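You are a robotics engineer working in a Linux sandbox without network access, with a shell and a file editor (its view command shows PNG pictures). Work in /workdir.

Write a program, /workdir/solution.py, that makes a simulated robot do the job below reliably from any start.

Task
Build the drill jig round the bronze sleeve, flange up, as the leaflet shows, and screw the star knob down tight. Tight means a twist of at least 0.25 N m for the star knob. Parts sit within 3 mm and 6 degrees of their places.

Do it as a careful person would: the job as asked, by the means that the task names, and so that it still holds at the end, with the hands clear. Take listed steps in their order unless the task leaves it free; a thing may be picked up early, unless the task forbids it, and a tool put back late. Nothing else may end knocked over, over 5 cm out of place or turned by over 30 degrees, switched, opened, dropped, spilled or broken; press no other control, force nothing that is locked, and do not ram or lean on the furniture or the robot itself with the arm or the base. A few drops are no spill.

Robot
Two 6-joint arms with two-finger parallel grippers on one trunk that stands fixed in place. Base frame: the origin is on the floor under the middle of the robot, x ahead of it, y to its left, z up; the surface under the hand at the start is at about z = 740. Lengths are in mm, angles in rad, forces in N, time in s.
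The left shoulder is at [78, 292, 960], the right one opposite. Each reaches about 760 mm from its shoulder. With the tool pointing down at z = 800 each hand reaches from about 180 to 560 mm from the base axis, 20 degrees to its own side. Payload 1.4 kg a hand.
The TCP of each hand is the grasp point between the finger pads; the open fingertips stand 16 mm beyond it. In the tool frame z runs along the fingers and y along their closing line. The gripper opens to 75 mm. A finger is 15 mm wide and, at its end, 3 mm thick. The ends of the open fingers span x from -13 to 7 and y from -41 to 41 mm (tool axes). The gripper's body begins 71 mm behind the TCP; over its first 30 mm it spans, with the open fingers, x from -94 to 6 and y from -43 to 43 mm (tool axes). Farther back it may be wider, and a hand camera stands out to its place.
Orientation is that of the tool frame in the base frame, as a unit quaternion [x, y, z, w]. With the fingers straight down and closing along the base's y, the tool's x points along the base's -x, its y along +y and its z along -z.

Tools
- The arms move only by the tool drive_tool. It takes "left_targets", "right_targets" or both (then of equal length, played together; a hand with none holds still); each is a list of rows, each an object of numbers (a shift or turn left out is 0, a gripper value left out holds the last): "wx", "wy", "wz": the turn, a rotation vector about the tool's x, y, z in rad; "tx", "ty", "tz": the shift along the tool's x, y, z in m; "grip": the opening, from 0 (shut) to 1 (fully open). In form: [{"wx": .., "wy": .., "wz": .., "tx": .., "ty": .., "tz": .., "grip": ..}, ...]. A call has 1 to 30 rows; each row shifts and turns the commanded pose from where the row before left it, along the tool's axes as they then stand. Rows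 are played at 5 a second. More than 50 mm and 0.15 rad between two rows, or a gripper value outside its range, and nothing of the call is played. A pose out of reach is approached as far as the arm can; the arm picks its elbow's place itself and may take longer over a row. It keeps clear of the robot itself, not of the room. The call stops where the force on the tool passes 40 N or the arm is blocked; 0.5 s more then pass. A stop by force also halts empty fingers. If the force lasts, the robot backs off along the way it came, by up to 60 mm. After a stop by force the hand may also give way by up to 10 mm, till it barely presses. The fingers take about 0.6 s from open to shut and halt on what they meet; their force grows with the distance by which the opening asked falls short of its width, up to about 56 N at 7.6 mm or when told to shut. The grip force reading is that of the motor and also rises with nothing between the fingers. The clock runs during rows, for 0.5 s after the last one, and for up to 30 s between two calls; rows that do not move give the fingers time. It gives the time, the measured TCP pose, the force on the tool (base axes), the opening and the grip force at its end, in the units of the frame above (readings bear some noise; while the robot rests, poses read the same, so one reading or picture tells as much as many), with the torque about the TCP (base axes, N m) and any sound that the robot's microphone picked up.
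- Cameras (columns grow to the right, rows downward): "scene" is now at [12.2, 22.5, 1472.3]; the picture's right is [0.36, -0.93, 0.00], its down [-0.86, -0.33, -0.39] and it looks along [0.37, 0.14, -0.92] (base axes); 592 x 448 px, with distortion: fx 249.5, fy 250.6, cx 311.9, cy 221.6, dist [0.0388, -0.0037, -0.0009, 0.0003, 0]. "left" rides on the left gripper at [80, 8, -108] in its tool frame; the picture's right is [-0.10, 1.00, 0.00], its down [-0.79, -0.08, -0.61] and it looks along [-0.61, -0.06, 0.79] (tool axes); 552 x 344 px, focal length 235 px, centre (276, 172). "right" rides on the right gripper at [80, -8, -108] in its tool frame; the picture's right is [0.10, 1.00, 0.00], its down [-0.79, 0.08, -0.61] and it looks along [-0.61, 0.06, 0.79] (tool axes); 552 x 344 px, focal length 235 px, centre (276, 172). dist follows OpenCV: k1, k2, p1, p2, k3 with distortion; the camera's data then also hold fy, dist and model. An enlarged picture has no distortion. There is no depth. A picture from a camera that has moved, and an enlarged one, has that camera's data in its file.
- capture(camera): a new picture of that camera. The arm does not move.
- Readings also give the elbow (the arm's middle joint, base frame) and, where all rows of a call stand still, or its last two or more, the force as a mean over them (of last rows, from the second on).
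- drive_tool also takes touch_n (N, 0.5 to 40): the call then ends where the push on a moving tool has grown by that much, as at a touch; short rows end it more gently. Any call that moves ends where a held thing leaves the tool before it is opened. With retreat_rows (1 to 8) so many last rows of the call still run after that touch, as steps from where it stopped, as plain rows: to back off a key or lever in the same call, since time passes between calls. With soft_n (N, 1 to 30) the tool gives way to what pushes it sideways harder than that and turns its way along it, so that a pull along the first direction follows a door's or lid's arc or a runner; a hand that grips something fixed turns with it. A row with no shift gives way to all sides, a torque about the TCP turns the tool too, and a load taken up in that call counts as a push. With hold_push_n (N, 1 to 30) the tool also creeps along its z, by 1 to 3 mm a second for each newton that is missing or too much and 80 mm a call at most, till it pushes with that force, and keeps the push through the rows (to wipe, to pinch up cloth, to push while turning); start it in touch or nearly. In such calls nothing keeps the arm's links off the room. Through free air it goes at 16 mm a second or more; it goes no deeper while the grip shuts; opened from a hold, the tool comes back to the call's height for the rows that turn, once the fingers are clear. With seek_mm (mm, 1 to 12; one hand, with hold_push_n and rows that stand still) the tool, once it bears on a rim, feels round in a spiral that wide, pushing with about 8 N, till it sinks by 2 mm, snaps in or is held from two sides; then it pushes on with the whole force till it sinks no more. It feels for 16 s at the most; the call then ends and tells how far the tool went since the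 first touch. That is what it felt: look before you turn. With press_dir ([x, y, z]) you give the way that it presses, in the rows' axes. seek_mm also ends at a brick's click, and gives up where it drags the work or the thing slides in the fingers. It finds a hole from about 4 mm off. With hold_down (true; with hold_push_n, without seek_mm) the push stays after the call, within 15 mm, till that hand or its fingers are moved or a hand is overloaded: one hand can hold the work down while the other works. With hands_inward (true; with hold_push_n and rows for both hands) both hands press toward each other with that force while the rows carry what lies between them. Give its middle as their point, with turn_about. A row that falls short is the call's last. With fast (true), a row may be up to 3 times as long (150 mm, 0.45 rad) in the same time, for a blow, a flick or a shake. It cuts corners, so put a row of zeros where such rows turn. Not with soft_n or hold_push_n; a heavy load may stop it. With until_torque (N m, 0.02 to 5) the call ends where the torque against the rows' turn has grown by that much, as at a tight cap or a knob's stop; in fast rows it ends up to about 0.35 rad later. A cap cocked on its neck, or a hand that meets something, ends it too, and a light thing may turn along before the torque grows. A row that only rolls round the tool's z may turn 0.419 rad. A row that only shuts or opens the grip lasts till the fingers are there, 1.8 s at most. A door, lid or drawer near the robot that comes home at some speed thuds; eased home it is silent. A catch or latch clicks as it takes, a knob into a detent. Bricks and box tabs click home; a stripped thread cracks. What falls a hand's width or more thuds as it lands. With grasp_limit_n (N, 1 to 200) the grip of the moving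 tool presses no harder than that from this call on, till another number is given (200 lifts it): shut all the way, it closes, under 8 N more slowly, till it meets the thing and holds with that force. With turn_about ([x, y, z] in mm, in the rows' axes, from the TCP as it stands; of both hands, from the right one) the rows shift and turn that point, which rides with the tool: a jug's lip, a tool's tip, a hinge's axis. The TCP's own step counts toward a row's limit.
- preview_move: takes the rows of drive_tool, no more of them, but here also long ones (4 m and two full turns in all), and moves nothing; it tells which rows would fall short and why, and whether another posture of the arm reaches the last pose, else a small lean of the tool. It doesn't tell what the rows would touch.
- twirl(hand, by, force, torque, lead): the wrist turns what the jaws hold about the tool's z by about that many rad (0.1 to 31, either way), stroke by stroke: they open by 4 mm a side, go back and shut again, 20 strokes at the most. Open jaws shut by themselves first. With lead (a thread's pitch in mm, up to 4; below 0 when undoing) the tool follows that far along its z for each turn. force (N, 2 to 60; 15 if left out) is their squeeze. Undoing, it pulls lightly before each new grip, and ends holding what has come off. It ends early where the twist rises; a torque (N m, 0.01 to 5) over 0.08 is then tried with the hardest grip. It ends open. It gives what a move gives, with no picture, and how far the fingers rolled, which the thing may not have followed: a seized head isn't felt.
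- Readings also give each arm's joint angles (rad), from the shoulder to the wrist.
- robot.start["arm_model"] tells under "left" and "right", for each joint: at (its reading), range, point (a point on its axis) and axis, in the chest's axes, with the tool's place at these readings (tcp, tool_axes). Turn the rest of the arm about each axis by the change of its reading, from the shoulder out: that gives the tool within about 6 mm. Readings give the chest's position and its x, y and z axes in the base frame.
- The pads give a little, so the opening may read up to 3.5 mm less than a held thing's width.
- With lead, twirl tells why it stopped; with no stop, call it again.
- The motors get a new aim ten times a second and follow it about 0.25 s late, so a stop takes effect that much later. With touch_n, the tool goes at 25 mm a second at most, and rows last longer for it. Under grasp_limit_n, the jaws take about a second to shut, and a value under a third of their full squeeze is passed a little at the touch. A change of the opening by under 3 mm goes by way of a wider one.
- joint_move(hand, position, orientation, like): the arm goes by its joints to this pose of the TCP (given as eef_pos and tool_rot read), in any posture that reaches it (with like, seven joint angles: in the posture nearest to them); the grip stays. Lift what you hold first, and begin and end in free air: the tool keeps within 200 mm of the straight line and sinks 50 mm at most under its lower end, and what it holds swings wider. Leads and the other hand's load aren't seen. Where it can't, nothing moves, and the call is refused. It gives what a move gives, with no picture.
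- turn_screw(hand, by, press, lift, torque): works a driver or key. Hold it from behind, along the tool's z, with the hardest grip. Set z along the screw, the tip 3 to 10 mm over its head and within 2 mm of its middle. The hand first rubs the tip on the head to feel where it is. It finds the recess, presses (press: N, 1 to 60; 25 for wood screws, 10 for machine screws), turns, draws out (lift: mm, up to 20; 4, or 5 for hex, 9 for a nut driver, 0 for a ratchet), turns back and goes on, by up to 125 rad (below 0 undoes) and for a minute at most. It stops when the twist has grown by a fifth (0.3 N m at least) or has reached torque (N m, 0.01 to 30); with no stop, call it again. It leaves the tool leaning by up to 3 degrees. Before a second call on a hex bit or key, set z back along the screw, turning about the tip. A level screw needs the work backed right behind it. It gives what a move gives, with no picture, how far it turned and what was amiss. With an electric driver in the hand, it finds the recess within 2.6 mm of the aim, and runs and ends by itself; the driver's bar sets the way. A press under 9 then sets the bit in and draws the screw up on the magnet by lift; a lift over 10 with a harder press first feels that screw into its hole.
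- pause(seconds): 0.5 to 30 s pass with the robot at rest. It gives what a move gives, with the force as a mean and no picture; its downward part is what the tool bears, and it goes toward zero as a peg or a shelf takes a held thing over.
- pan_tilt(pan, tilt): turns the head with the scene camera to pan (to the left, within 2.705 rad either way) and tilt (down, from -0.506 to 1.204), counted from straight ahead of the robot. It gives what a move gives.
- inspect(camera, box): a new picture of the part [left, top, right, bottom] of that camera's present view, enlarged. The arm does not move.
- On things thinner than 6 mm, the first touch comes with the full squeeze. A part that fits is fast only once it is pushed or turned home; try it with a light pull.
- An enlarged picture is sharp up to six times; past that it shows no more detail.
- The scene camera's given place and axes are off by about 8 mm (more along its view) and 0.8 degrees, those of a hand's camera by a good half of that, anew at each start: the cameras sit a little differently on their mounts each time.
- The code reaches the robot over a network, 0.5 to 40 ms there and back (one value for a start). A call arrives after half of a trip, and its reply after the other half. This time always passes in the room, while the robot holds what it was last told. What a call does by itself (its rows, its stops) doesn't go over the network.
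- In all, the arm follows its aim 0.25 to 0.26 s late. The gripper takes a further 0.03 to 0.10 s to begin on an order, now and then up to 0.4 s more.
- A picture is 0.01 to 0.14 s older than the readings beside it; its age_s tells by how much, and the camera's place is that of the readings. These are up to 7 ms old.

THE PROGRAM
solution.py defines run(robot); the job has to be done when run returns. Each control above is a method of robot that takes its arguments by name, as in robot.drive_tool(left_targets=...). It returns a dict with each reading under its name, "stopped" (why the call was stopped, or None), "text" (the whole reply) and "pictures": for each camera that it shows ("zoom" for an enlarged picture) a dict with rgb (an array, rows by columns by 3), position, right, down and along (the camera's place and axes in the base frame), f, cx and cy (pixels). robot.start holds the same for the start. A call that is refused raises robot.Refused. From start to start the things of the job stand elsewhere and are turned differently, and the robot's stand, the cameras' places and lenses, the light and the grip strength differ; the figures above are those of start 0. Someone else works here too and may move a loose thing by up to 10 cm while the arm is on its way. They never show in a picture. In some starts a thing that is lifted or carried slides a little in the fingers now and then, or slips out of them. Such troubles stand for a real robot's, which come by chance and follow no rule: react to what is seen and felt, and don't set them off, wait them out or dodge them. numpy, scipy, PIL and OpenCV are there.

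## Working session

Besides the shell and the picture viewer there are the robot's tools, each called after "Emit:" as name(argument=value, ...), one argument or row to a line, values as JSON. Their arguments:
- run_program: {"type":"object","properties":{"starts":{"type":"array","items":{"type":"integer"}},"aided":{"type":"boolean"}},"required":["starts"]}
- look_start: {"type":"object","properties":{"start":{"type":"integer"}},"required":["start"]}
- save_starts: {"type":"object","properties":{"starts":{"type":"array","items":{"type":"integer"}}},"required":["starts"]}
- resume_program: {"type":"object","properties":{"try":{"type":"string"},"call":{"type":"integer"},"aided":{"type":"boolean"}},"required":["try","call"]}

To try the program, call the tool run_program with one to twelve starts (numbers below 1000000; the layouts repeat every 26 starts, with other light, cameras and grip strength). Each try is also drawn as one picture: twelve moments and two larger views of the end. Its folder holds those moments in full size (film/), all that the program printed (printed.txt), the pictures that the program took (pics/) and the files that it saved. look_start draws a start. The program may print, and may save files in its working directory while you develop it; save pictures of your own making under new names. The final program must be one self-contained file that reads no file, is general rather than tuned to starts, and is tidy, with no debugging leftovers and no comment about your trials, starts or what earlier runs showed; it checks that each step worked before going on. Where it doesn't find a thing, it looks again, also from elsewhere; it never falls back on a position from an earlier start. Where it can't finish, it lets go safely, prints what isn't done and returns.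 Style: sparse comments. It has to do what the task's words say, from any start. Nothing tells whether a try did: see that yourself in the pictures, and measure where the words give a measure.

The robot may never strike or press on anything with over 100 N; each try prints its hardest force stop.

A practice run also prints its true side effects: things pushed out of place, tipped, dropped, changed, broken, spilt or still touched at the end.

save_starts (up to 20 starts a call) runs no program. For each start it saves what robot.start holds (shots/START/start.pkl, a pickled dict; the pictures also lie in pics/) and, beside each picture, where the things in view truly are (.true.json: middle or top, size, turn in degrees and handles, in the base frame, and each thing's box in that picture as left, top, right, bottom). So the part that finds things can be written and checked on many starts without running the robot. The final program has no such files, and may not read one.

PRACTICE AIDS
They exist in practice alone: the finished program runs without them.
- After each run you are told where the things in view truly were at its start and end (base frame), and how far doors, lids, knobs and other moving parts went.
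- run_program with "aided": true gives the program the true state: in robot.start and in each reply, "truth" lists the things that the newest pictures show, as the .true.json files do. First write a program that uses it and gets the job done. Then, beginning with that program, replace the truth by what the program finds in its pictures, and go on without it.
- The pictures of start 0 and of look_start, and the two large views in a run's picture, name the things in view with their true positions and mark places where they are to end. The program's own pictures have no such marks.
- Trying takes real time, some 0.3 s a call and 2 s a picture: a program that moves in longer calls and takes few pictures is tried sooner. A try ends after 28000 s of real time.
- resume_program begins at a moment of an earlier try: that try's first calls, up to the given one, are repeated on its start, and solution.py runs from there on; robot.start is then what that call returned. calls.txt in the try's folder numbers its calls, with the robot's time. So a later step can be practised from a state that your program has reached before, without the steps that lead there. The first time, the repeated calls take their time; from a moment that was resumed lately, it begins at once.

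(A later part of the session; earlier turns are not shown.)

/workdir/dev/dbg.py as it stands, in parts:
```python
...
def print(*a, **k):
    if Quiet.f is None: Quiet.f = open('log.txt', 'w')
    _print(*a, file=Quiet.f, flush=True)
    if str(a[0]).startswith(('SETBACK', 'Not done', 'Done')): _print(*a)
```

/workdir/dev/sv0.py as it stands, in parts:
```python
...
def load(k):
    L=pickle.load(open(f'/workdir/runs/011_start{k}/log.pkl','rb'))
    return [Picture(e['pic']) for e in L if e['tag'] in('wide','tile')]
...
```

Emit:
run_program(
  starts=[318,319,320,321,322,324,325,326,349,354],
)

```text
start 318: the program ran to its end; ended at 1364 s after 646 calls; force stops 0; side effects: none; picture: runs/044_start318/film.png
truly, at the start (base frame, mm): jig base middle [551.0, 250.0, 814.0], turned -127.0 degrees; rest ring middle [427.0, 71.0, 746.0], turned -67.0 degrees; bronze sleeve middle [359.0, 362.0, 771.0], turned 129.0 degrees; guide pillar middle [609.0, 47.0, 796.0], turned -81.0 degrees; drill bush middle [467.0, 15.0, 752.0], turned 143.0 degrees; guide pillar middle [617.0, -9.0, 796.0], turned -81.0 degrees; drill bush middle [349.0, 146.0, 752.0], turned -55.0 degrees; bush plate middle [521.0, 504.0, 746.0], turned 120.0 degrees; clamping collar middle [415.0, 146.0, 753.0], turned 30.0 degrees; star knob middle [422.0, 232.0, 753.0], turned 166.0 degrees
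truly, at the end (base frame, mm): jig base middle [425.0, 278.0, 814.0], turned -126.0 degrees; rest ring middle [425.0, 277.0, 766.0], turned -148.0 degrees; bronze sleeve middle [425.0, 278.0, 803.0], turned 108.0 degrees; guide pillar middle [458.0, 324.0, 796.0], turned -171.0 degrees; drill bush middle [412.0, 260.0, 847.0], turned -14.0 degrees; guide pillar middle [392.0, 232.0, 796.0], turned -21.0 degrees; drill bush middle [438.0, 296.0, 847.0], turned 59.0 degrees; bush plate middle [425.0, 278.0, 840.0], turned -126.0 degrees; clamping collar middle [426.0, 278.0, 859.0], turned 100.0 degrees; star knob middle [425.0, 278.0, 885.0], turned -167.0 degrees
Done: the jig is built and the knob is tight.

start 319: the program ran to its end; ended at 1726 s after 813 calls; force stops 0; side effects: none; picture: runs/044_start319/film.png
truly, at the start (base frame, mm): jig base middle [464.0, 93.0, 814.0], turned 81.0 degrees; rest ring middle [539.0, -55.0, 746.0], turned 149.0 degrees; bronze sleeve middle [428.0, 250.0, 771.0], turned -129.0 degrees; guide pillar middle [569.0, -139.0, 796.0], turned -115.0 degrees; drill bush middle [615.0, -43.0, 752.0], turned -28.0 degrees; guide pillar middle [545.0, -190.0, 796.0], turned -115.0 degrees; drill bush middle [350.0, -222.0, 752.0], turned 95.0 degrees; bush plate middle [467.0, 401.0, 746.0], turned -103.0 degrees; clamping collar middle [388.0, -95.0, 753.0], turned 117.0 degrees; star knob middle [409.0, -249.0, 753.0], turned -159.0 degrees; pillar holder middle [533.0, -215.0, 750.0], turned -115.0 degrees
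truly, at the end (base frame, mm): jig base middle [396.0, 119.0, 814.0], turned 82.0 degrees; rest ring middle [396.0, 119.0, 766.0], turned 125.0 degrees; bronze sleeve middle [396.0, 119.0, 803.0], turned -137.0 degrees; guide pillar middle [404.0, 174.0, 796.0], turned -142.0 degrees; drill bush middle [393.0, 97.0, 847.0], turned -96.0 degrees; guide pillar middle [388.0, 63.0, 796.0], turned -66.0 degrees; drill bush middle [399.0, 142.0, 847.0], turned -142.0 degrees; bush plate middle [396.0, 120.0, 840.0], turned 82.0 degrees; clamping collar middle [396.0, 119.0, 859.0], turned 63.0 degrees; star knob middle [396.0, 119.0, 885.0], turned -21.0 degrees
Done: the jig is built and the knob is tight.

start 320: the program ran to its end; ended at 1456 s after 673 calls; force stops 0; side effects: none; picture: runs/044_start320/film.png
truly, at the start (base frame, mm): jig base middle [370.0, 143.0, 814.0], turned 47.0 degrees; rest ring middle [357.0, 471.0, 746.0], turned 129.0 degrees; bronze sleeve middle [376.0, 317.0, 771.0], turned 72.0 degrees; guide pillar middle [529.0, -36.0, 796.0], turned -80.0 degrees; drill bush middle [429.0, -49.0, 752.0], turned 93.0 degrees; guide pillar middle [538.0, -92.0, 796.0], turned -80.0 degrees; drill bush middle [323.0, -163.0, 752.0], turned 44.0 degrees; bush plate middle [620.0, 284.0, 746.0], turned -24.0 degrees; clamping collar middle [581.0, 45.0, 753.0], turned 142.0 degrees; star knob middle [643.0, -66.0, 753.0], turned -151.0 degrees
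truly, at the end (base frame, mm): jig base middle [370.0, 143.0, 814.0], turned 47.0 degrees; rest ring middle [370.0, 143.0, 766.0], turned 24.0 degrees; bronze sleeve middle [370.0, 143.0, 803.0], turned 43.0 degrees; guide pillar middle [408.0, 183.0, 796.0], turned -135.0 degrees; drill bush middle [385.0, 159.0, 847.0], turned 48.0 degrees; guide pillar middle [331.0, 102.0, 796.0], turned -59.0 degrees; drill bush middle [354.0, 126.0, 847.0], turned -135.0 degrees; bush plate middle [370.0, 142.0, 840.0], turned 46.0 degrees; clamping collar middle [370.0, 143.0, 859.0], turned -142.0 degrees; star knob middle [370.0, 143.0, 885.0], turned -13.0 degrees
Done: the jig is built and the knob is tight.

start 321: the program ran to its end; ended at 1746 s after 839 calls; force stops 0; side effects: none; picture: runs/044_start321/film.png
truly, at the start (base frame, mm): jig base middle [377.0, 101.0, 814.0], turned 134.0 degrees; rest ring middle [430.0, 262.0, 746.0], turned 158.0 degrees; bronze sleeve middle [519.0, 24.0, 771.0], turned -20.0 degrees; guide pillar middle [522.0, -112.0, 796.0], turned -88.0 degrees; drill bush middle [396.0, -138.0, 752.0], turned 100.0 degrees; guide pillar middle [524.0, -168.0, 796.0], turned -88.0 degrees; drill bush middle [738.0, -299.0, 752.0], turned -172.0 degrees; bush plate middle [584.0, 298.0, 746.0], turned 173.0 degrees; clamping collar middle [424.0, -203.0, 753.0], turned -35.0 degrees; star knob middle [418.0, -305.0, 753.0], turned 133.0 degrees; pillar holder middle [525.0, -196.0, 750.0], turned -88.0 degrees
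truly, at the end (base frame, mm): jig base middle [377.0, 101.0, 814.0], turned 134.0 degrees; rest ring middle [377.0, 101.0, 766.0], turned 83.0 degrees; bronze sleeve middle [376.0, 101.0, 803.0], turned 10.0 degrees; guide pillar middle [338.0, 141.0, 796.0], turned -60.0 degrees; drill bush middle [361.0, 118.0, 847.0], turned 117.0 degrees; guide pillar middle [415.0, 60.0, 796.0], turned 16.0 degrees; drill bush middle [392.0, 85.0, 847.0], turned -114.0 degrees; bush plate middle [376.0, 101.0, 840.0], turned 134.0 degrees; clamping collar middle [376.0, 100.0, 859.0], turned -109.0 degrees; star knob middle [377.0, 101.0, 885.0], turned -73.0 degrees
Done: the jig is built and the knob is tight.

start 322: the program ran to its end; ended at 1506 s after 705 calls; force stops 0; side effects: none; picture: runs/044_start322/film.png
truly, at the start (base frame, mm): jig base middle [487.0, 265.0, 814.0], turned -11.0 degrees; rest ring middle [515.0, 391.0, 746.0], turned 15.0 degrees; bronze sleeve middle [266.0, 165.0, 771.0], turned 116.0 degrees; guide pillar middle [463.0, -87.0, 796.0], turned -89.0 degrees; drill bush middle [557.0, -290.0, 752.0], turned -56.0 degrees; guide pillar middle [464.0, -143.0, 796.0], turned -89.0 degrees; drill bush middle [354.0, -186.0, 752.0], turned 136.0 degrees; bush plate middle [498.0, 82.0, 746.0], turned -159.0 degrees; clamping collar middle [342.0, -79.0, 753.0], turned 169.0 degrees; star knob middle [615.0, -196.0, 753.0], turned -131.0 degrees; leaflet middle [705.0, 110.0, 873.0], turned -91.0 degrees; pillar holder middle [464.0, -171.0, 750.0], turned -89.0 degrees
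truly, at the end (base frame, mm): jig base middle [411.0, 213.0, 814.0], turned -9.0 degrees; rest ring middle [411.0, 213.0, 766.0], turned 22.0 degrees; bronze sleeve middle [411.0, 213.0, 803.0], turned 153.0 degrees; guide pillar middle [355.0, 222.0, 796.0], turned -38.0 degrees; drill bush middle [433.0, 210.0, 847.0], turned 12.0 degrees; guide pillar middle [466.0, 205.0, 796.0], turned -143.0 degrees; drill bush middle [388.0, 217.0, 847.0], turned -173.0 degrees; bush plate middle [410.0, 214.0, 840.0], turned 171.0 degrees; clamping collar middle [411.0, 213.0, 859.0], turned -155.0 degrees; star knob middle [411.0, 213.0, 885.0], turned 6.0 degrees
Done: the jig is built and the knob is tight.

start 324: the program ran to its end; ended at 1473 s after 688 calls; force stops 0; side effects: none; picture: runs/044_start324/film.png
truly, at the start (base frame, mm): jig base middle [400.0, 137.0, 814.0], turned -100.0 degrees; rest ring middle [375.0, 294.0, 746.0], turned 46.0 degrees; bronze sleeve middle [464.0, 295.0, 771.0], turned -106.0 degrees; guide pillar middle [546.0, -63.0, 796.0], turned -78.0 degrees; drill bush middle [352.0, -6.0, 752.0], turned 42.0 degrees; guide pillar middle [558.0, -118.0, 796.0], turned -78.0 degrees; drill bush middle [391.0, -36.0, 752.0], turned -122.0 degrees; bush plate middle [576.0, 241.0, 746.0], turned 64.0 degrees; clamping collar middle [610.0, 101.0, 753.0], turned -108.0 degrees; star knob middle [675.0, -148.0, 753.0], turned 87.0 degrees; pillar holder middle [564.0, -145.0, 750.0], turned -78.0 degrees
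truly, at the end (base frame, mm): jig base middle [400.0, 137.0, 814.0], turned -100.0 degrees; rest ring middle [400.0, 136.0, 766.0], turned -161.0 degrees; bronze sleeve middle [400.0, 137.0, 803.0], turned -132.0 degrees; guide pillar middle [410.0, 192.0, 796.0], turned -101.0 degrees; drill bush middle [404.0, 159.0, 847.0], turned -133.0 degrees; guide pillar middle [390.0, 81.0, 796.0], turned -39.0 degrees; drill bush middle [397.0, 114.0, 847.0], turned -71.0 degrees; bush plate middle [400.0, 136.0, 840.0], turned -100.0 degrees; clamping collar middle [400.0, 137.0, 859.0], turned 166.0 degrees; star knob middle [400.0, 137.0, 885.0], turned 112.0 degrees
Done: the jig is built and the knob is tight.

start 325: the program ran to its end; ended at 1505 s after 712 calls; force stops 0; side effects: none; picture: runs/044_start325/film.png
truly, at the start (base frame, mm): jig base middle [434.0, 209.0, 814.0], turned 10.0 degrees; rest ring middle [464.0, 444.0, 746.0], turned -159.0 degrees; bronze sleeve middle [359.0, 490.0, 771.0], turned -170.0 degrees; guide pillar middle [608.0, 125.0, 796.0], turned -100.0 degrees; drill bush middle [549.0, -180.0, 752.0], turned 108.0 degrees; guide pillar middle [598.0, 69.0, 796.0], turned -100.0 degrees; drill bush middle [394.0, -12.0, 752.0], turned -37.0 degrees; bush plate middle [591.0, 375.0, 746.0], turned -60.0 degrees; clamping collar middle [372.0, 84.0, 753.0], turned 45.0 degrees; star knob middle [437.0, -140.0, 753.0], turned -146.0 degrees
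truly, at the end (base frame, mm): jig base middle [434.0, 209.0, 814.0], turned 10.0 degrees; rest ring middle [434.0, 209.0, 766.0], turned 136.0 degrees; bronze sleeve middle [433.0, 209.0, 803.0], turned 138.0 degrees; drill bush middle [411.0, 205.0, 847.0], turned -17.0 degrees; guide pillar middle [378.0, 199.0, 796.0], turned -81.0 degrees; drill bush middle [455.0, 213.0, 847.0], turned -10.0 degrees; bush plate middle [433.0, 209.0, 840.0], turned 10.0 degrees; clamping collar middle [433.0, 209.0, 859.0], turned 86.0 degrees; star knob middle [434.0, 209.0, 885.0], turned -121.0 degrees
Done: the jig is built and the knob is tight.

start 326: the program ran to its end; ended at 1549 s after 725 calls; force stops 0; side effects: none; picture: runs/044_start326/film.png
truly, at the start (base frame, mm): jig base middle [247.0, 108.0, 814.0], turned -10.0 degrees; rest ring middle [381.0, 297.0, 746.0], turned 134.0 degrees; bronze sleeve middle [251.0, 296.0, 771.0], turned -35.0 degrees; guide pillar middle [458.0, 49.0, 796.0], turned -82.0 degrees; drill bush middle [603.0, -47.0, 752.0], turned -135.0 degrees; guide pillar middle [466.0, -6.0, 796.0], turned -82.0 degrees; drill bush middle [225.0, -13.0, 752.0], turned -3.0 degrees; bush plate middle [478.0, 184.0, 746.0], turned 10.0 degrees; clamping collar middle [563.0, -147.0, 753.0], turned 89.0 degrees; star knob middle [329.0, -1.0, 753.0], turned -67.0 degrees; pillar holder middle [470.0, -34.0, 750.0], turned -82.0 degrees; leaflet middle [736.0, 267.0, 873.0], turned -92.0 degrees
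truly, at the end (base frame, mm): jig base middle [282.0, 107.0, 814.0], turned -9.0 degrees; rest ring middle [283.0, 106.0, 766.0], turned 109.0 degrees; bronze sleeve middle [282.0, 107.0, 803.0], turned -72.0 degrees; guide pillar middle [337.0, 98.0, 796.0], turned 6.0 degrees; guide pillar middle [227.0, 116.0, 796.0], turned 177.0 degrees; drill bush middle [259.0, 111.0, 847.0], turned -72.0 degrees; bush plate middle [282.0, 107.0, 840.0], turned -10.0 degrees; clamping collar middle [282.0, 106.0, 859.0], turned 80.0 degrees; star knob middle [282.0, 107.0, 885.0], turned -83.0 degrees
Setback: the sleeve slipped out
Done: the jig is built and the knob is tight.

start 349: the program ran to its end; ended at 1396 s after 655 calls; force stops 0; side effects: none; picture: runs/044_start349/film.png
truly, at the start (base frame, mm): jig base middle [461.0, 186.0, 814.0], turned -35.0 degrees; rest ring middle [332.0, 323.0, 746.0], turned 63.0 degrees; bronze sleeve middle [363.0, 551.0, 771.0], turned -127.0 degrees; guide pillar middle [612.0, 164.0, 796.0], turned -83.0 degrees; drill bush middle [335.0, 51.0, 752.0], turned -117.0 degrees; guide pillar middle [619.0, 109.0, 796.0], turned -83.0 degrees; drill bush middle [538.0, -18.0, 752.0], turned -75.0 degrees; bush plate middle [580.0, 506.0, 746.0], turned 94.0 degrees; clamping collar middle [478.0, 340.0, 753.0], turned 165.0 degrees; star knob middle [422.0, -27.0, 753.0], turned 168.0 degrees
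truly, at the end (base frame, mm): jig base middle [366.0, 163.0, 814.0], turned -34.0 degrees; rest ring middle [366.0, 162.0, 766.0], turned 14.0 degrees; bronze sleeve middle [365.0, 163.0, 803.0], turned 168.0 degrees; guide pillar middle [319.0, 194.0, 796.0], turned -109.0 degrees; drill bush middle [346.0, 175.0, 847.0], turned -107.0 degrees; guide pillar middle [412.0, 131.0, 796.0], turned -4.0 degrees; bush plate middle [365.0, 162.0, 840.0], turned -35.0 degrees; clamping collar middle [366.0, 162.0, 859.0], turned 130.0 degrees; star knob middle [366.0, 163.0, 885.0], turned -64.0 degrees
Done: the jig is built and the knob is tight.

start 354: the program ran to its end; ended at 1592 s after 763 calls; force stops 0; side effects: none; picture: runs/044_start354/film.png
truly, at the start (base frame, mm): jig base middle [486.0, 239.0, 814.0], turned -169.0 degrees; rest ring middle [379.0, 401.0, 746.0], turned 58.0 degrees; bronze sleeve middle [630.0, 453.0, 771.0], turned -54.0 degrees; guide pillar middle [468.0, -33.0, 796.0], turned -67.0 degrees; drill bush middle [482.0, 115.0, 752.0], turned 135.0 degrees; guide pillar middle [490.0, -84.0, 796.0], turned -67.0 degrees; drill bush middle [359.0, 18.0, 752.0], turned 63.0 degrees; bush plate middle [623.0, 221.0, 746.0], turned 95.0 degrees; clamping collar middle [485.0, 56.0, 753.0], turned -82.0 degrees; star knob middle [677.0, -74.0, 753.0], turned -83.0 degrees; pillar holder middle [500.0, -110.0, 750.0], turned -67.0 degrees
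truly, at the end (base frame, mm): jig base middle [424.0, 225.0, 814.0], turned -169.0 degrees; rest ring middle [424.0, 225.0, 766.0], turned 84.0 degrees; bronze sleeve middle [423.0, 226.0, 803.0], turned -88.0 degrees; guide pillar middle [478.0, 237.0, 796.0], turned -34.0 degrees; drill bush middle [401.0, 221.0, 847.0], turned -5.0 degrees; guide pillar middle [368.0, 214.0, 796.0], turned -49.0 degrees; drill bush middle [446.0, 230.0, 847.0], turned 103.0 degrees; bush plate middle [423.0, 226.0, 840.0], turned -169.0 degrees; clamping collar middle [423.0, 226.0, 859.0], turned -27.0 degrees; star knob middle [424.0, 225.0, 885.0], turned -74.0 degrees
Setback: the plate is not where it was
Done: the jig is built and the knob is tight.
```

```bash
cd /workdir; ls -la solution.py dev/final044.py; cmp solution.py dev/final044.py && echo same; wc solution.py; ls runs | tail -20; ls runs/044_start325 runs/044_start325/film
```

```text
-rw-r--r-- 1 agent agent 115274 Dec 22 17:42 dev/final044.py
-rw-r--r-- 1 agent agent 115274 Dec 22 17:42 solution.py
same
  2339  14666 115274 solution.py
042_start308
042_start310
042_start311
042_start312
042_start313
042_start314
042_start315
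042_start316
042_start317
043_start312
044_start318
044_start319
044_start320
044_start321
044_start322
044_start324
044_start325
044_start326
044_start349
044_start354
runs/044_start325:
calls.txt
film
film.png
pics
printed.txt
solution.py

runs/044_start325/film:
00_0s.png
01_52s.png
02_106s.png
03_161s.png
04_228s.png
05_366s.png
06_508s.png
07_784s.png
08_918s.png
09_1075s.png
10_1329s.png
11_1505s.png
```

```bash
cd /workdir/dev; cat pv.py | head -80
```

```text
"""pv.py last RUNGLOB | pv.py RUN cols scale calls..."""
import sys,glob,json,os,cv2,numpy as np
def pics(run):
    out=[]
    for f in glob.glob(f'/workdir/runs/{run}/pics/*_zoom.json'):
        d=json.load(open(f)); out.append((int(os.path.basename(f).split('_')[0]),f[:-5]+'.png',d['position'][2]>1400))
    return sorted(out)
def sheet(items,cols,scale):
    ims=[]
    for tag,f in items:
        im=cv2.resize(cv2.imread(f),(int(552*scale),int(344*scale)),interpolation=cv2.INTER_AREA)
        cv2.putText(im,tag,(4,16),0,0.55,(0,255,255),1); ims.append(im)
    ims+=[0*ims[0]]*(-len(ims)%cols)
    cv2.imwrite('/workdir/pics/a.png',np.vstack([np.hstack(ims[i:i+cols]) for i in range(0,len(ims),cols)]))
if sys.argv[1]=='last':
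    runs=sorted(os.path.basename(r) for r in glob.glob('/workdir/runs/'+sys.argv[2]))
    sheet([(r,[p for p in pics(r) if not p[2]][-1][1]) for r in runs],3,0.9)
elif sys.argv[2]=='list':
    t={int(l.split()[0]):float(l.split()[1]) for l in open(f'/workdir/runs/{sys.argv[1]}/calls.txt')}
    P=pics(sys.argv[1]); print('surveys at',[n for (n,f,s),b in zip(P,[(0,0,0)]+P) if s and not b[2]])
else:
    a,b=int(sys.argv[4]),int(sys.argv[5]); step=int(sys.argv[6]) if len(sys.argv)>6 else 1
    sheet([(str(n),f) for n,f,s in pics(sys.argv[1]) if a<=n<=b and not s][::step],int(sys.argv[2]),float(sys.argv[3]))
```

View /workdir/runs/044_start325/film.png

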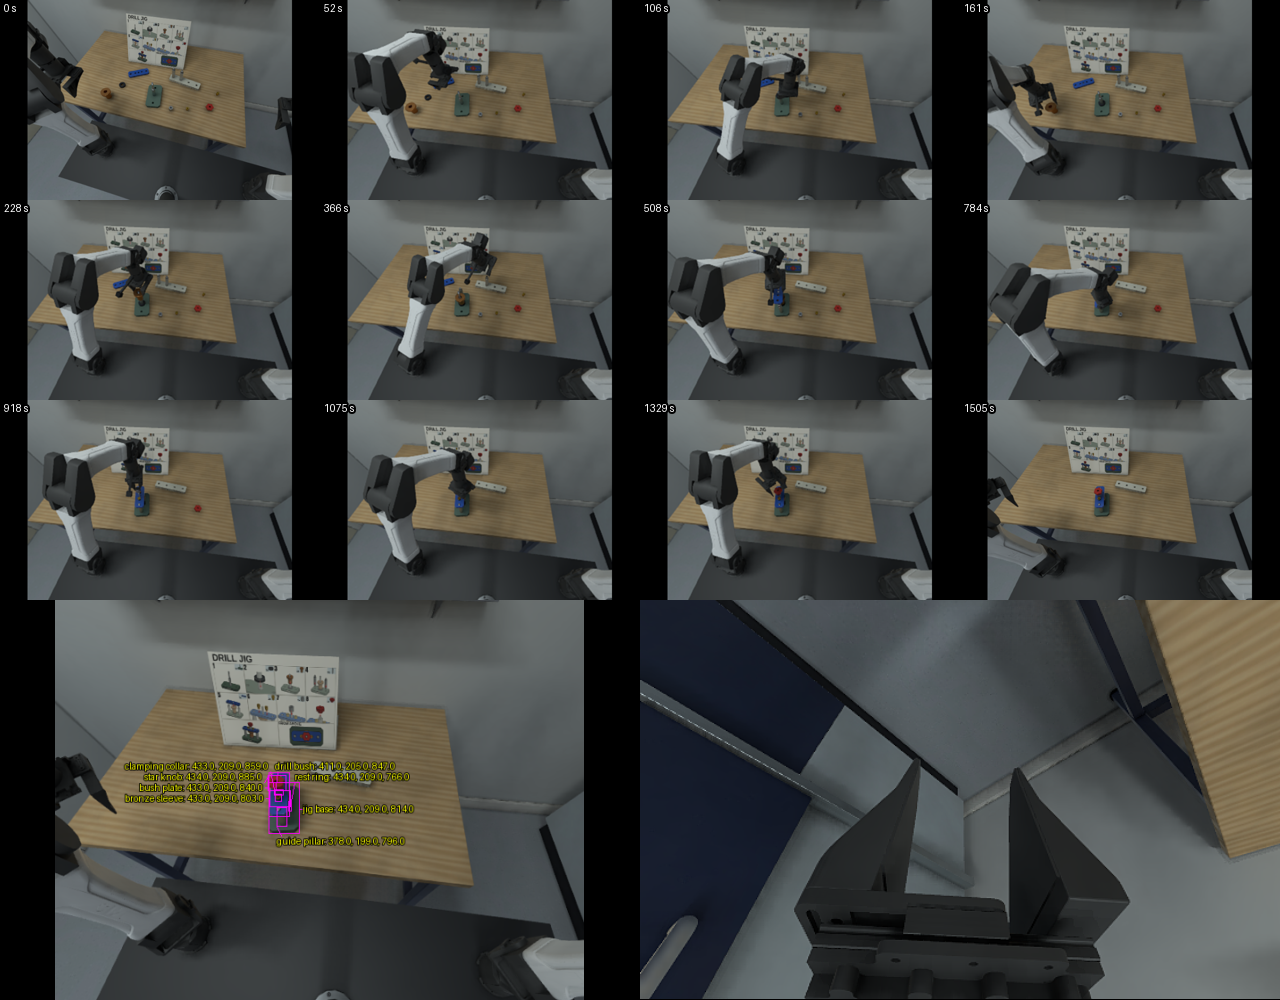

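View /workdir/runs/044_start326/film.png

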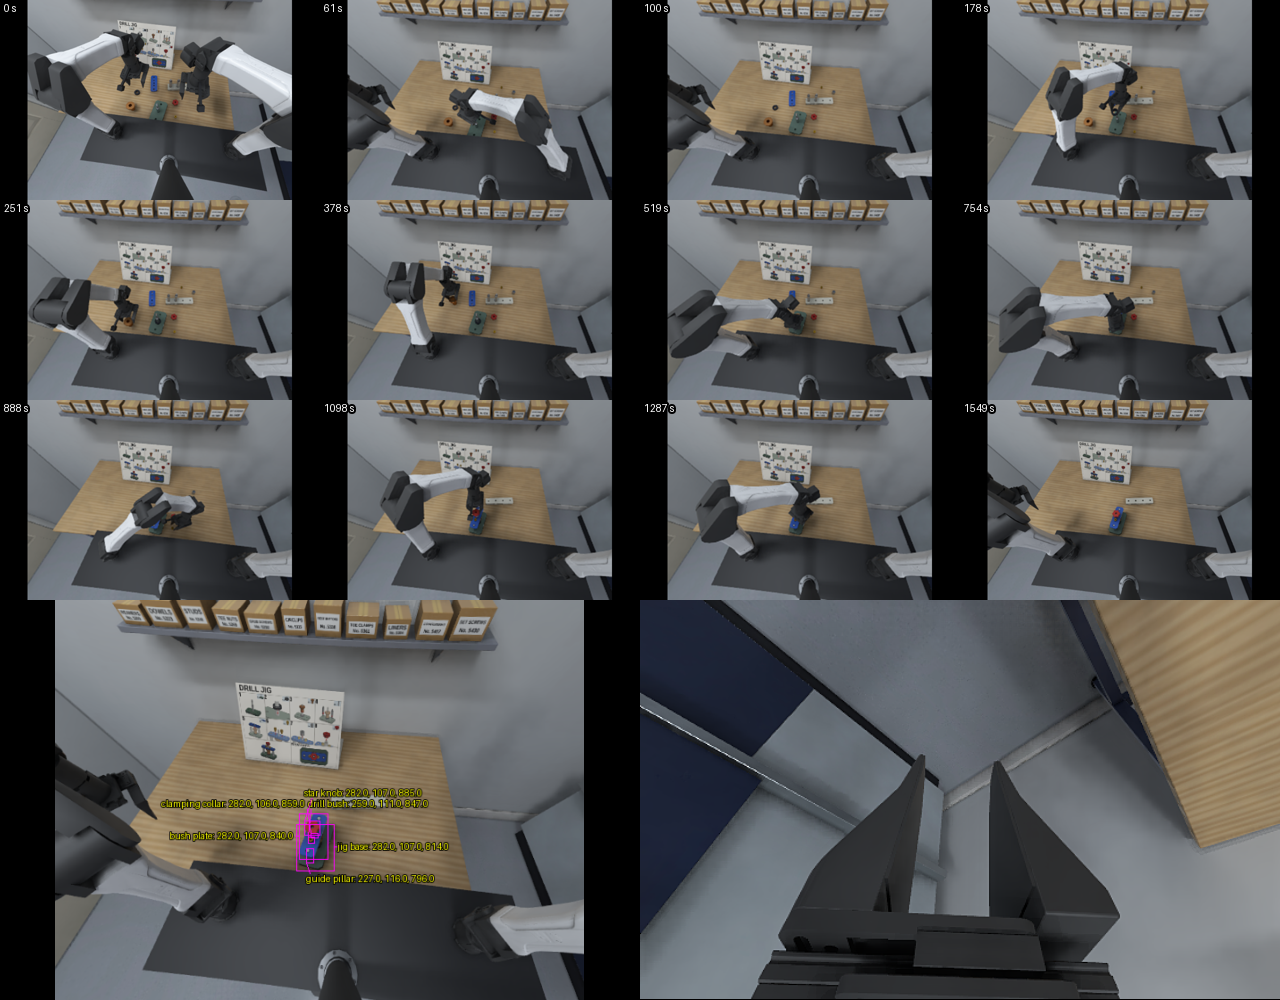

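View /workdir/runs/044_start349/film.png

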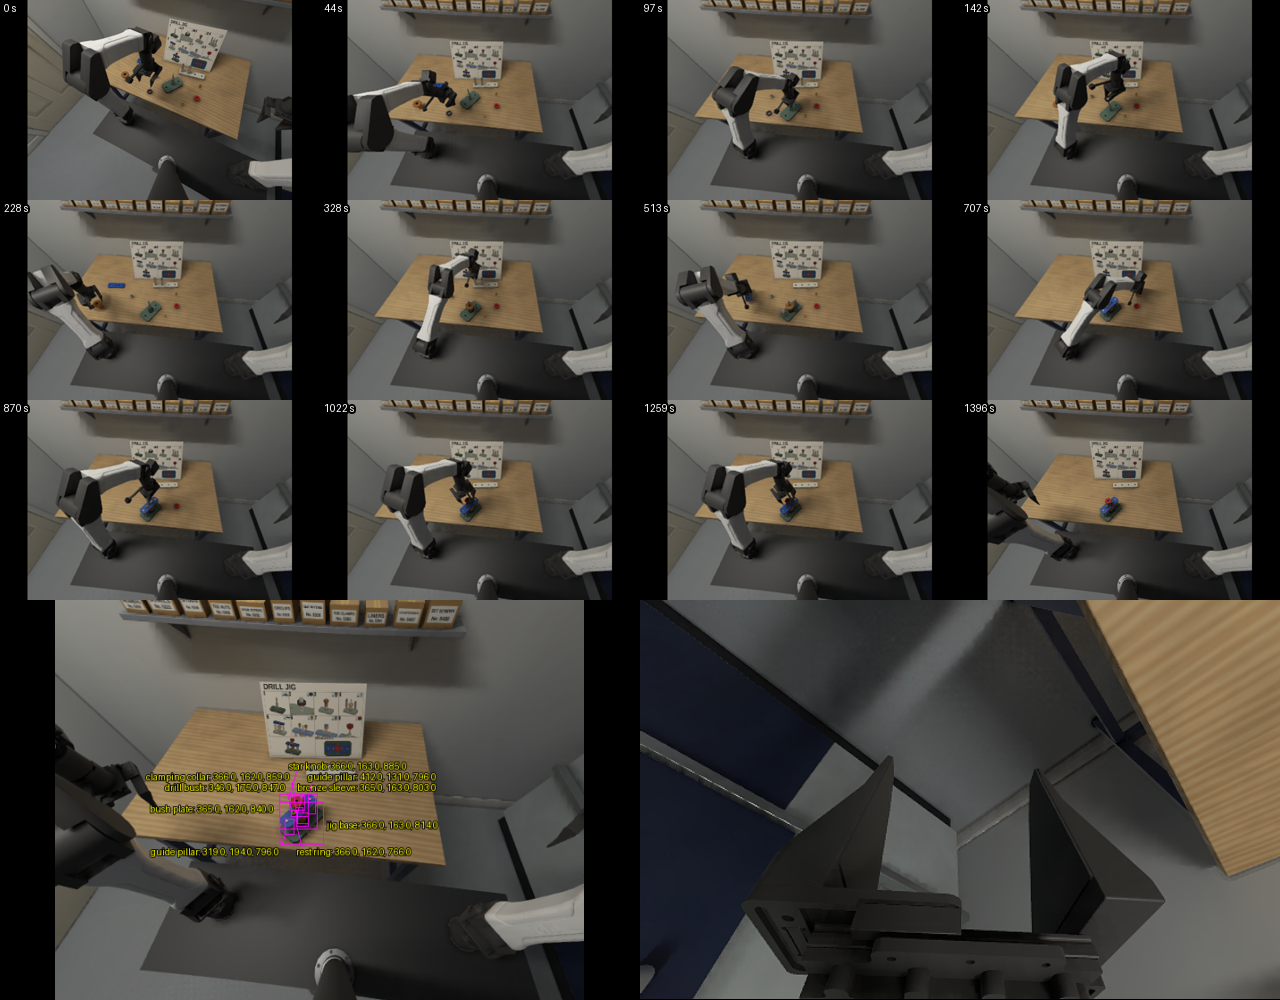

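```bash
cd /workdir/dev; python3 pv.py last '044_*'; for r in /workdir/runs/044_*; do echo "== $r"; cat $r/printed.txt; done
```

```text
== /workdir/runs/044_start318
Done: the jig is built and the knob is tight.
== /workdir/runs/044_start319
Done: the jig is built and the knob is tight.
== /workdir/runs/044_start320
Done: the jig is built and the knob is tight.
== /workdir/runs/044_start321
Done: the jig is built and the knob is tight.
== /workdir/runs/044_start322
Done: the jig is built and the knob is tight.
== /workdir/runs/044_start324
Done: the jig is built and the knob is tight.
== /workdir/runs/044_start325
Done: the jig is built and the knob is tight.
== /workdir/runs/044_start326
Setback: the sleeve slipped out
Done: the jig is built and the knob is tight.
== /workdir/runs/044_start349
Done: the jig is built and the knob is tight.
== /workdir/runs/044_start354
Setback: the plate is not where it was
Done: the jig is built and the knob is tight.
```

View /workdir/pics/a.png

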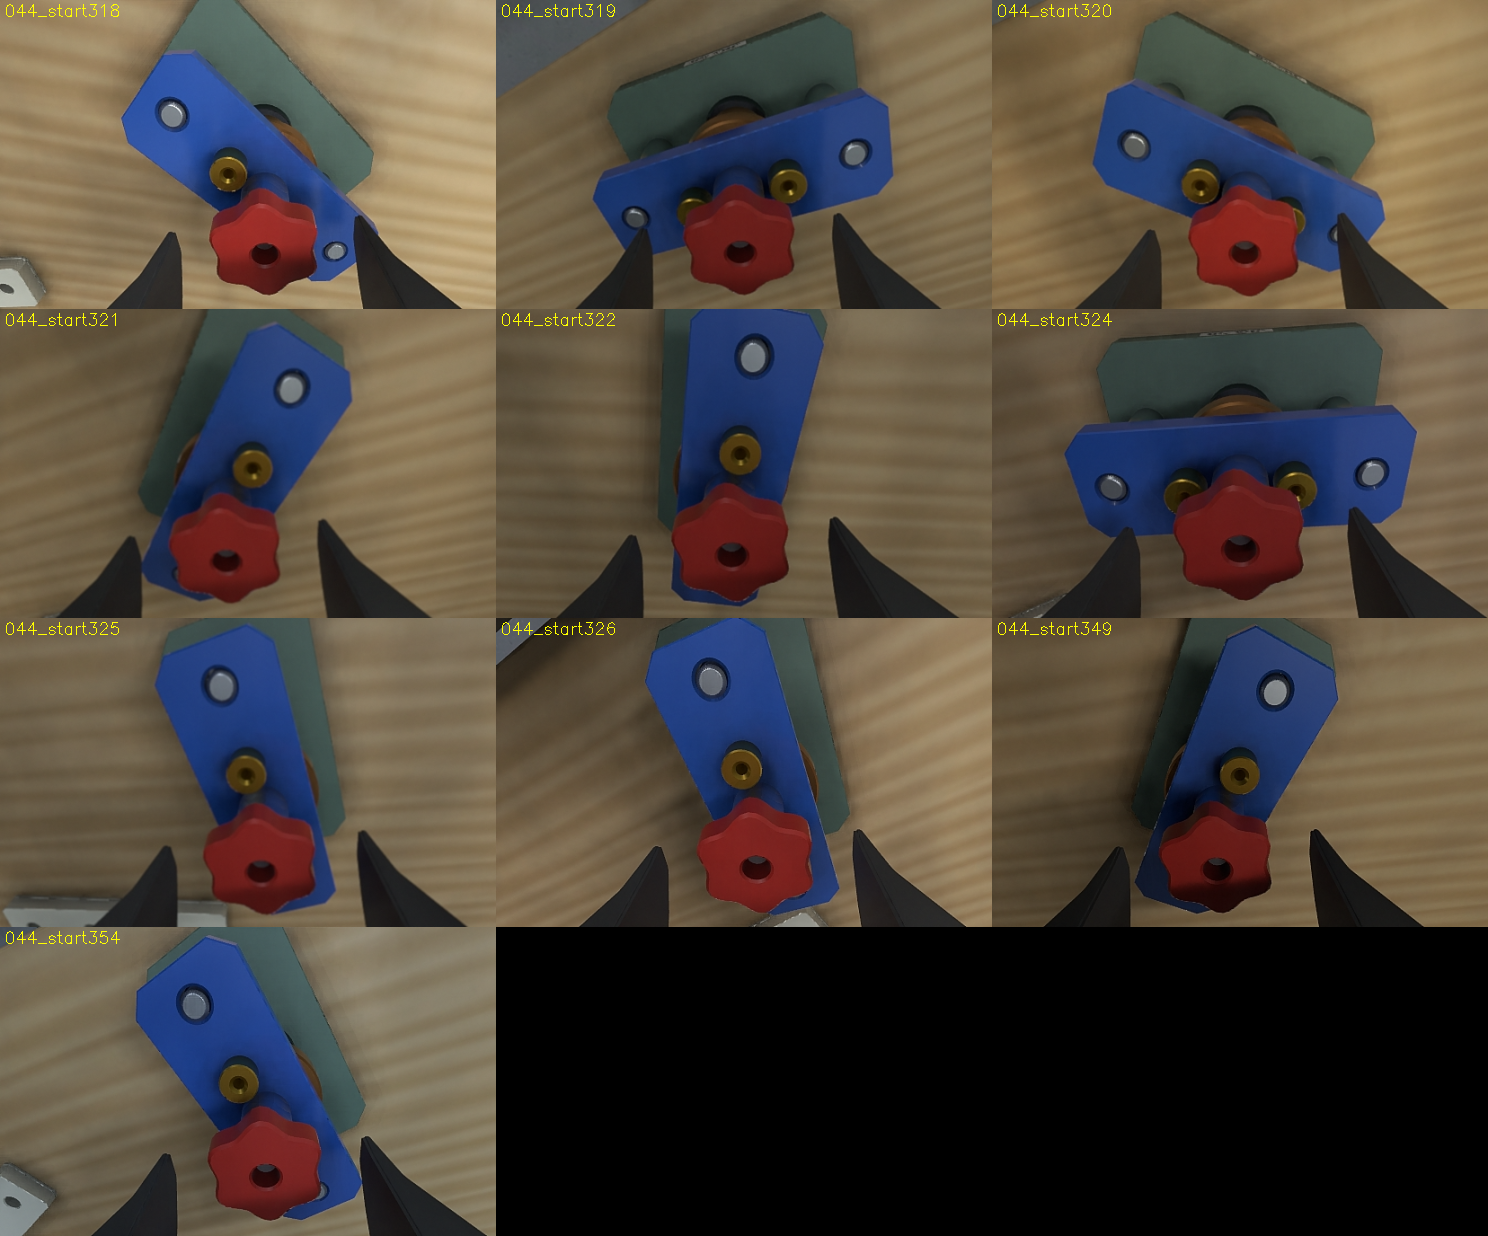

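```bash
cd /workdir/dev; cat > /tmp/pv2.py <<'E'
import glob,json,os,cv2,numpy as np
ims=[]
for s in (325,326,349):
    run=f'/workdir/runs/044_start{s}'
    P=sorted((int(os.path.basename(f).split('_')[0]),f[:-5]+'.png') for f in glob.glob(run+'/pics/*_zoom.json') if json.load(open(f))['position'][2]<1400)
    keep=[]
    for n,f in P:
        im=cv2.imread(f).astype(int); b,g,r=im[...,0],im[...,1],im[...,2]
        blue=((b>1.6*r)&(b>60)).mean(); red=((r>2.5*g)&(r>70)).mean()
        if blue>0.04 and red<0.002: keep.append((n,f))
    print(s,[n for n,_ in keep][-30:])
    for n,f in [keep[-12],keep[-6],keep[-1]]:
        im=cv2.resize(cv2.imread(f),(497,310),interpolation=cv2.INTER_AREA)
        cv2.putText(im,f'{s} call {n}',(4,16),0,0.55,(0,255,255),1); ims.append(im)
cv2.imwrite('/workdir/pics/b.png',np.vstack([np.hstack(ims[i:i+3]) for i in range(0,9,3)]))
E
python3 /tmp/pv2.py; grep -n "open(\|pickle\|imwrite\|np.load\|truth" /workdir/solution.py | head; for r in /workdir/runs/044_*; do cmp $r/solution.py /workdir/solution.py; done
```

```text
325 [335, 336, 341, 342, 344, 353, 357, 363, 367, 426, 427, 433, 434, 437, 447, 448, 457, 458, 463, 468, 469, 472, 473, 481, 503, 504, 507, 510, 513, 521]
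326 [58, 223, 348, 351, 354, 357, 366, 370, 371, 413, 422, 503, 509, 544, 545, 548, 553, 561]
349 [301, 303, 307, 311, 318, 323, 326, 328, 336, 337, 346, 367, 372, 437, 438, 442, 443, 446, 454, 540, 555, 568, 582, 596, 610, 625, 654, 667, 682, 695]
```

View /workdir/pics/b.png

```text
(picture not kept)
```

```bash
cd /workdir/dev; cmp ../solution.py final044.py && echo unchanged; python3 pv.py 044_start326 4 0.68 510 2000 3
```

```text
unchanged
```

View /workdir/pics/a.png

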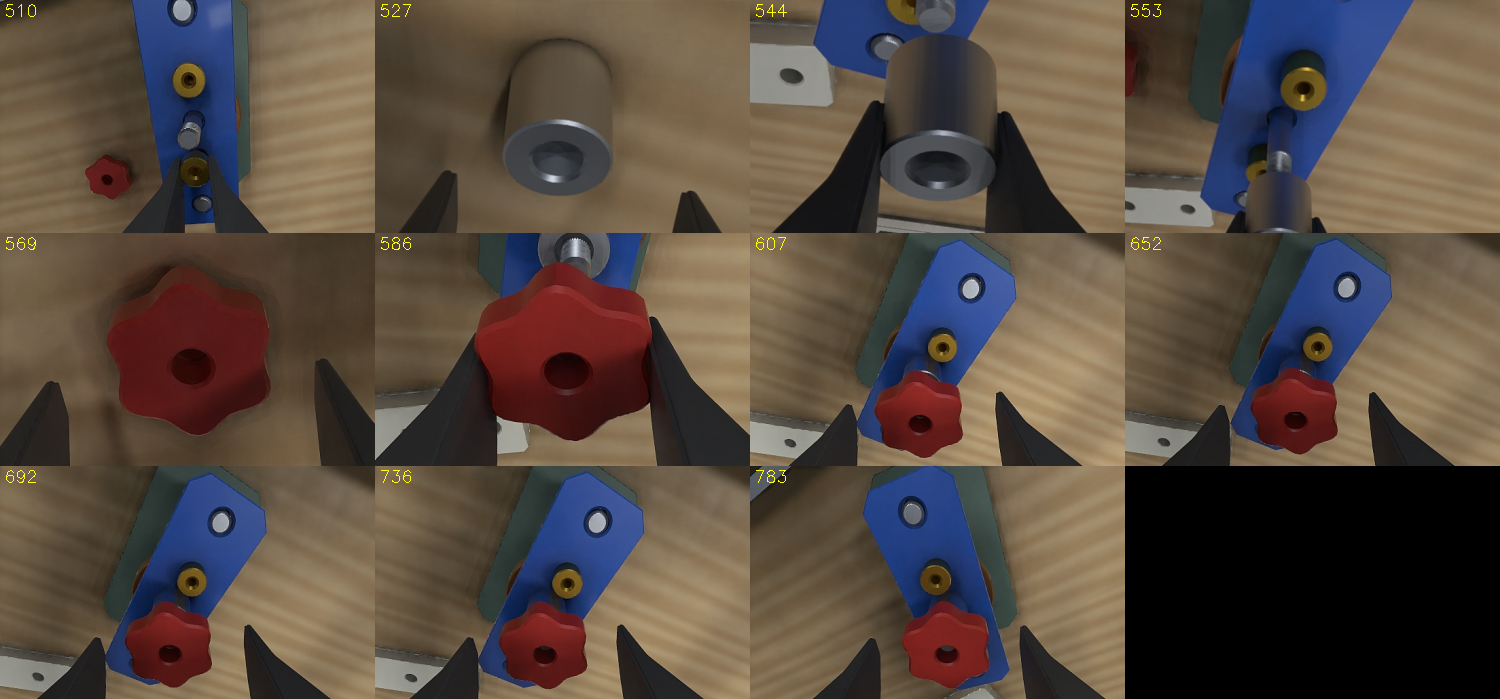

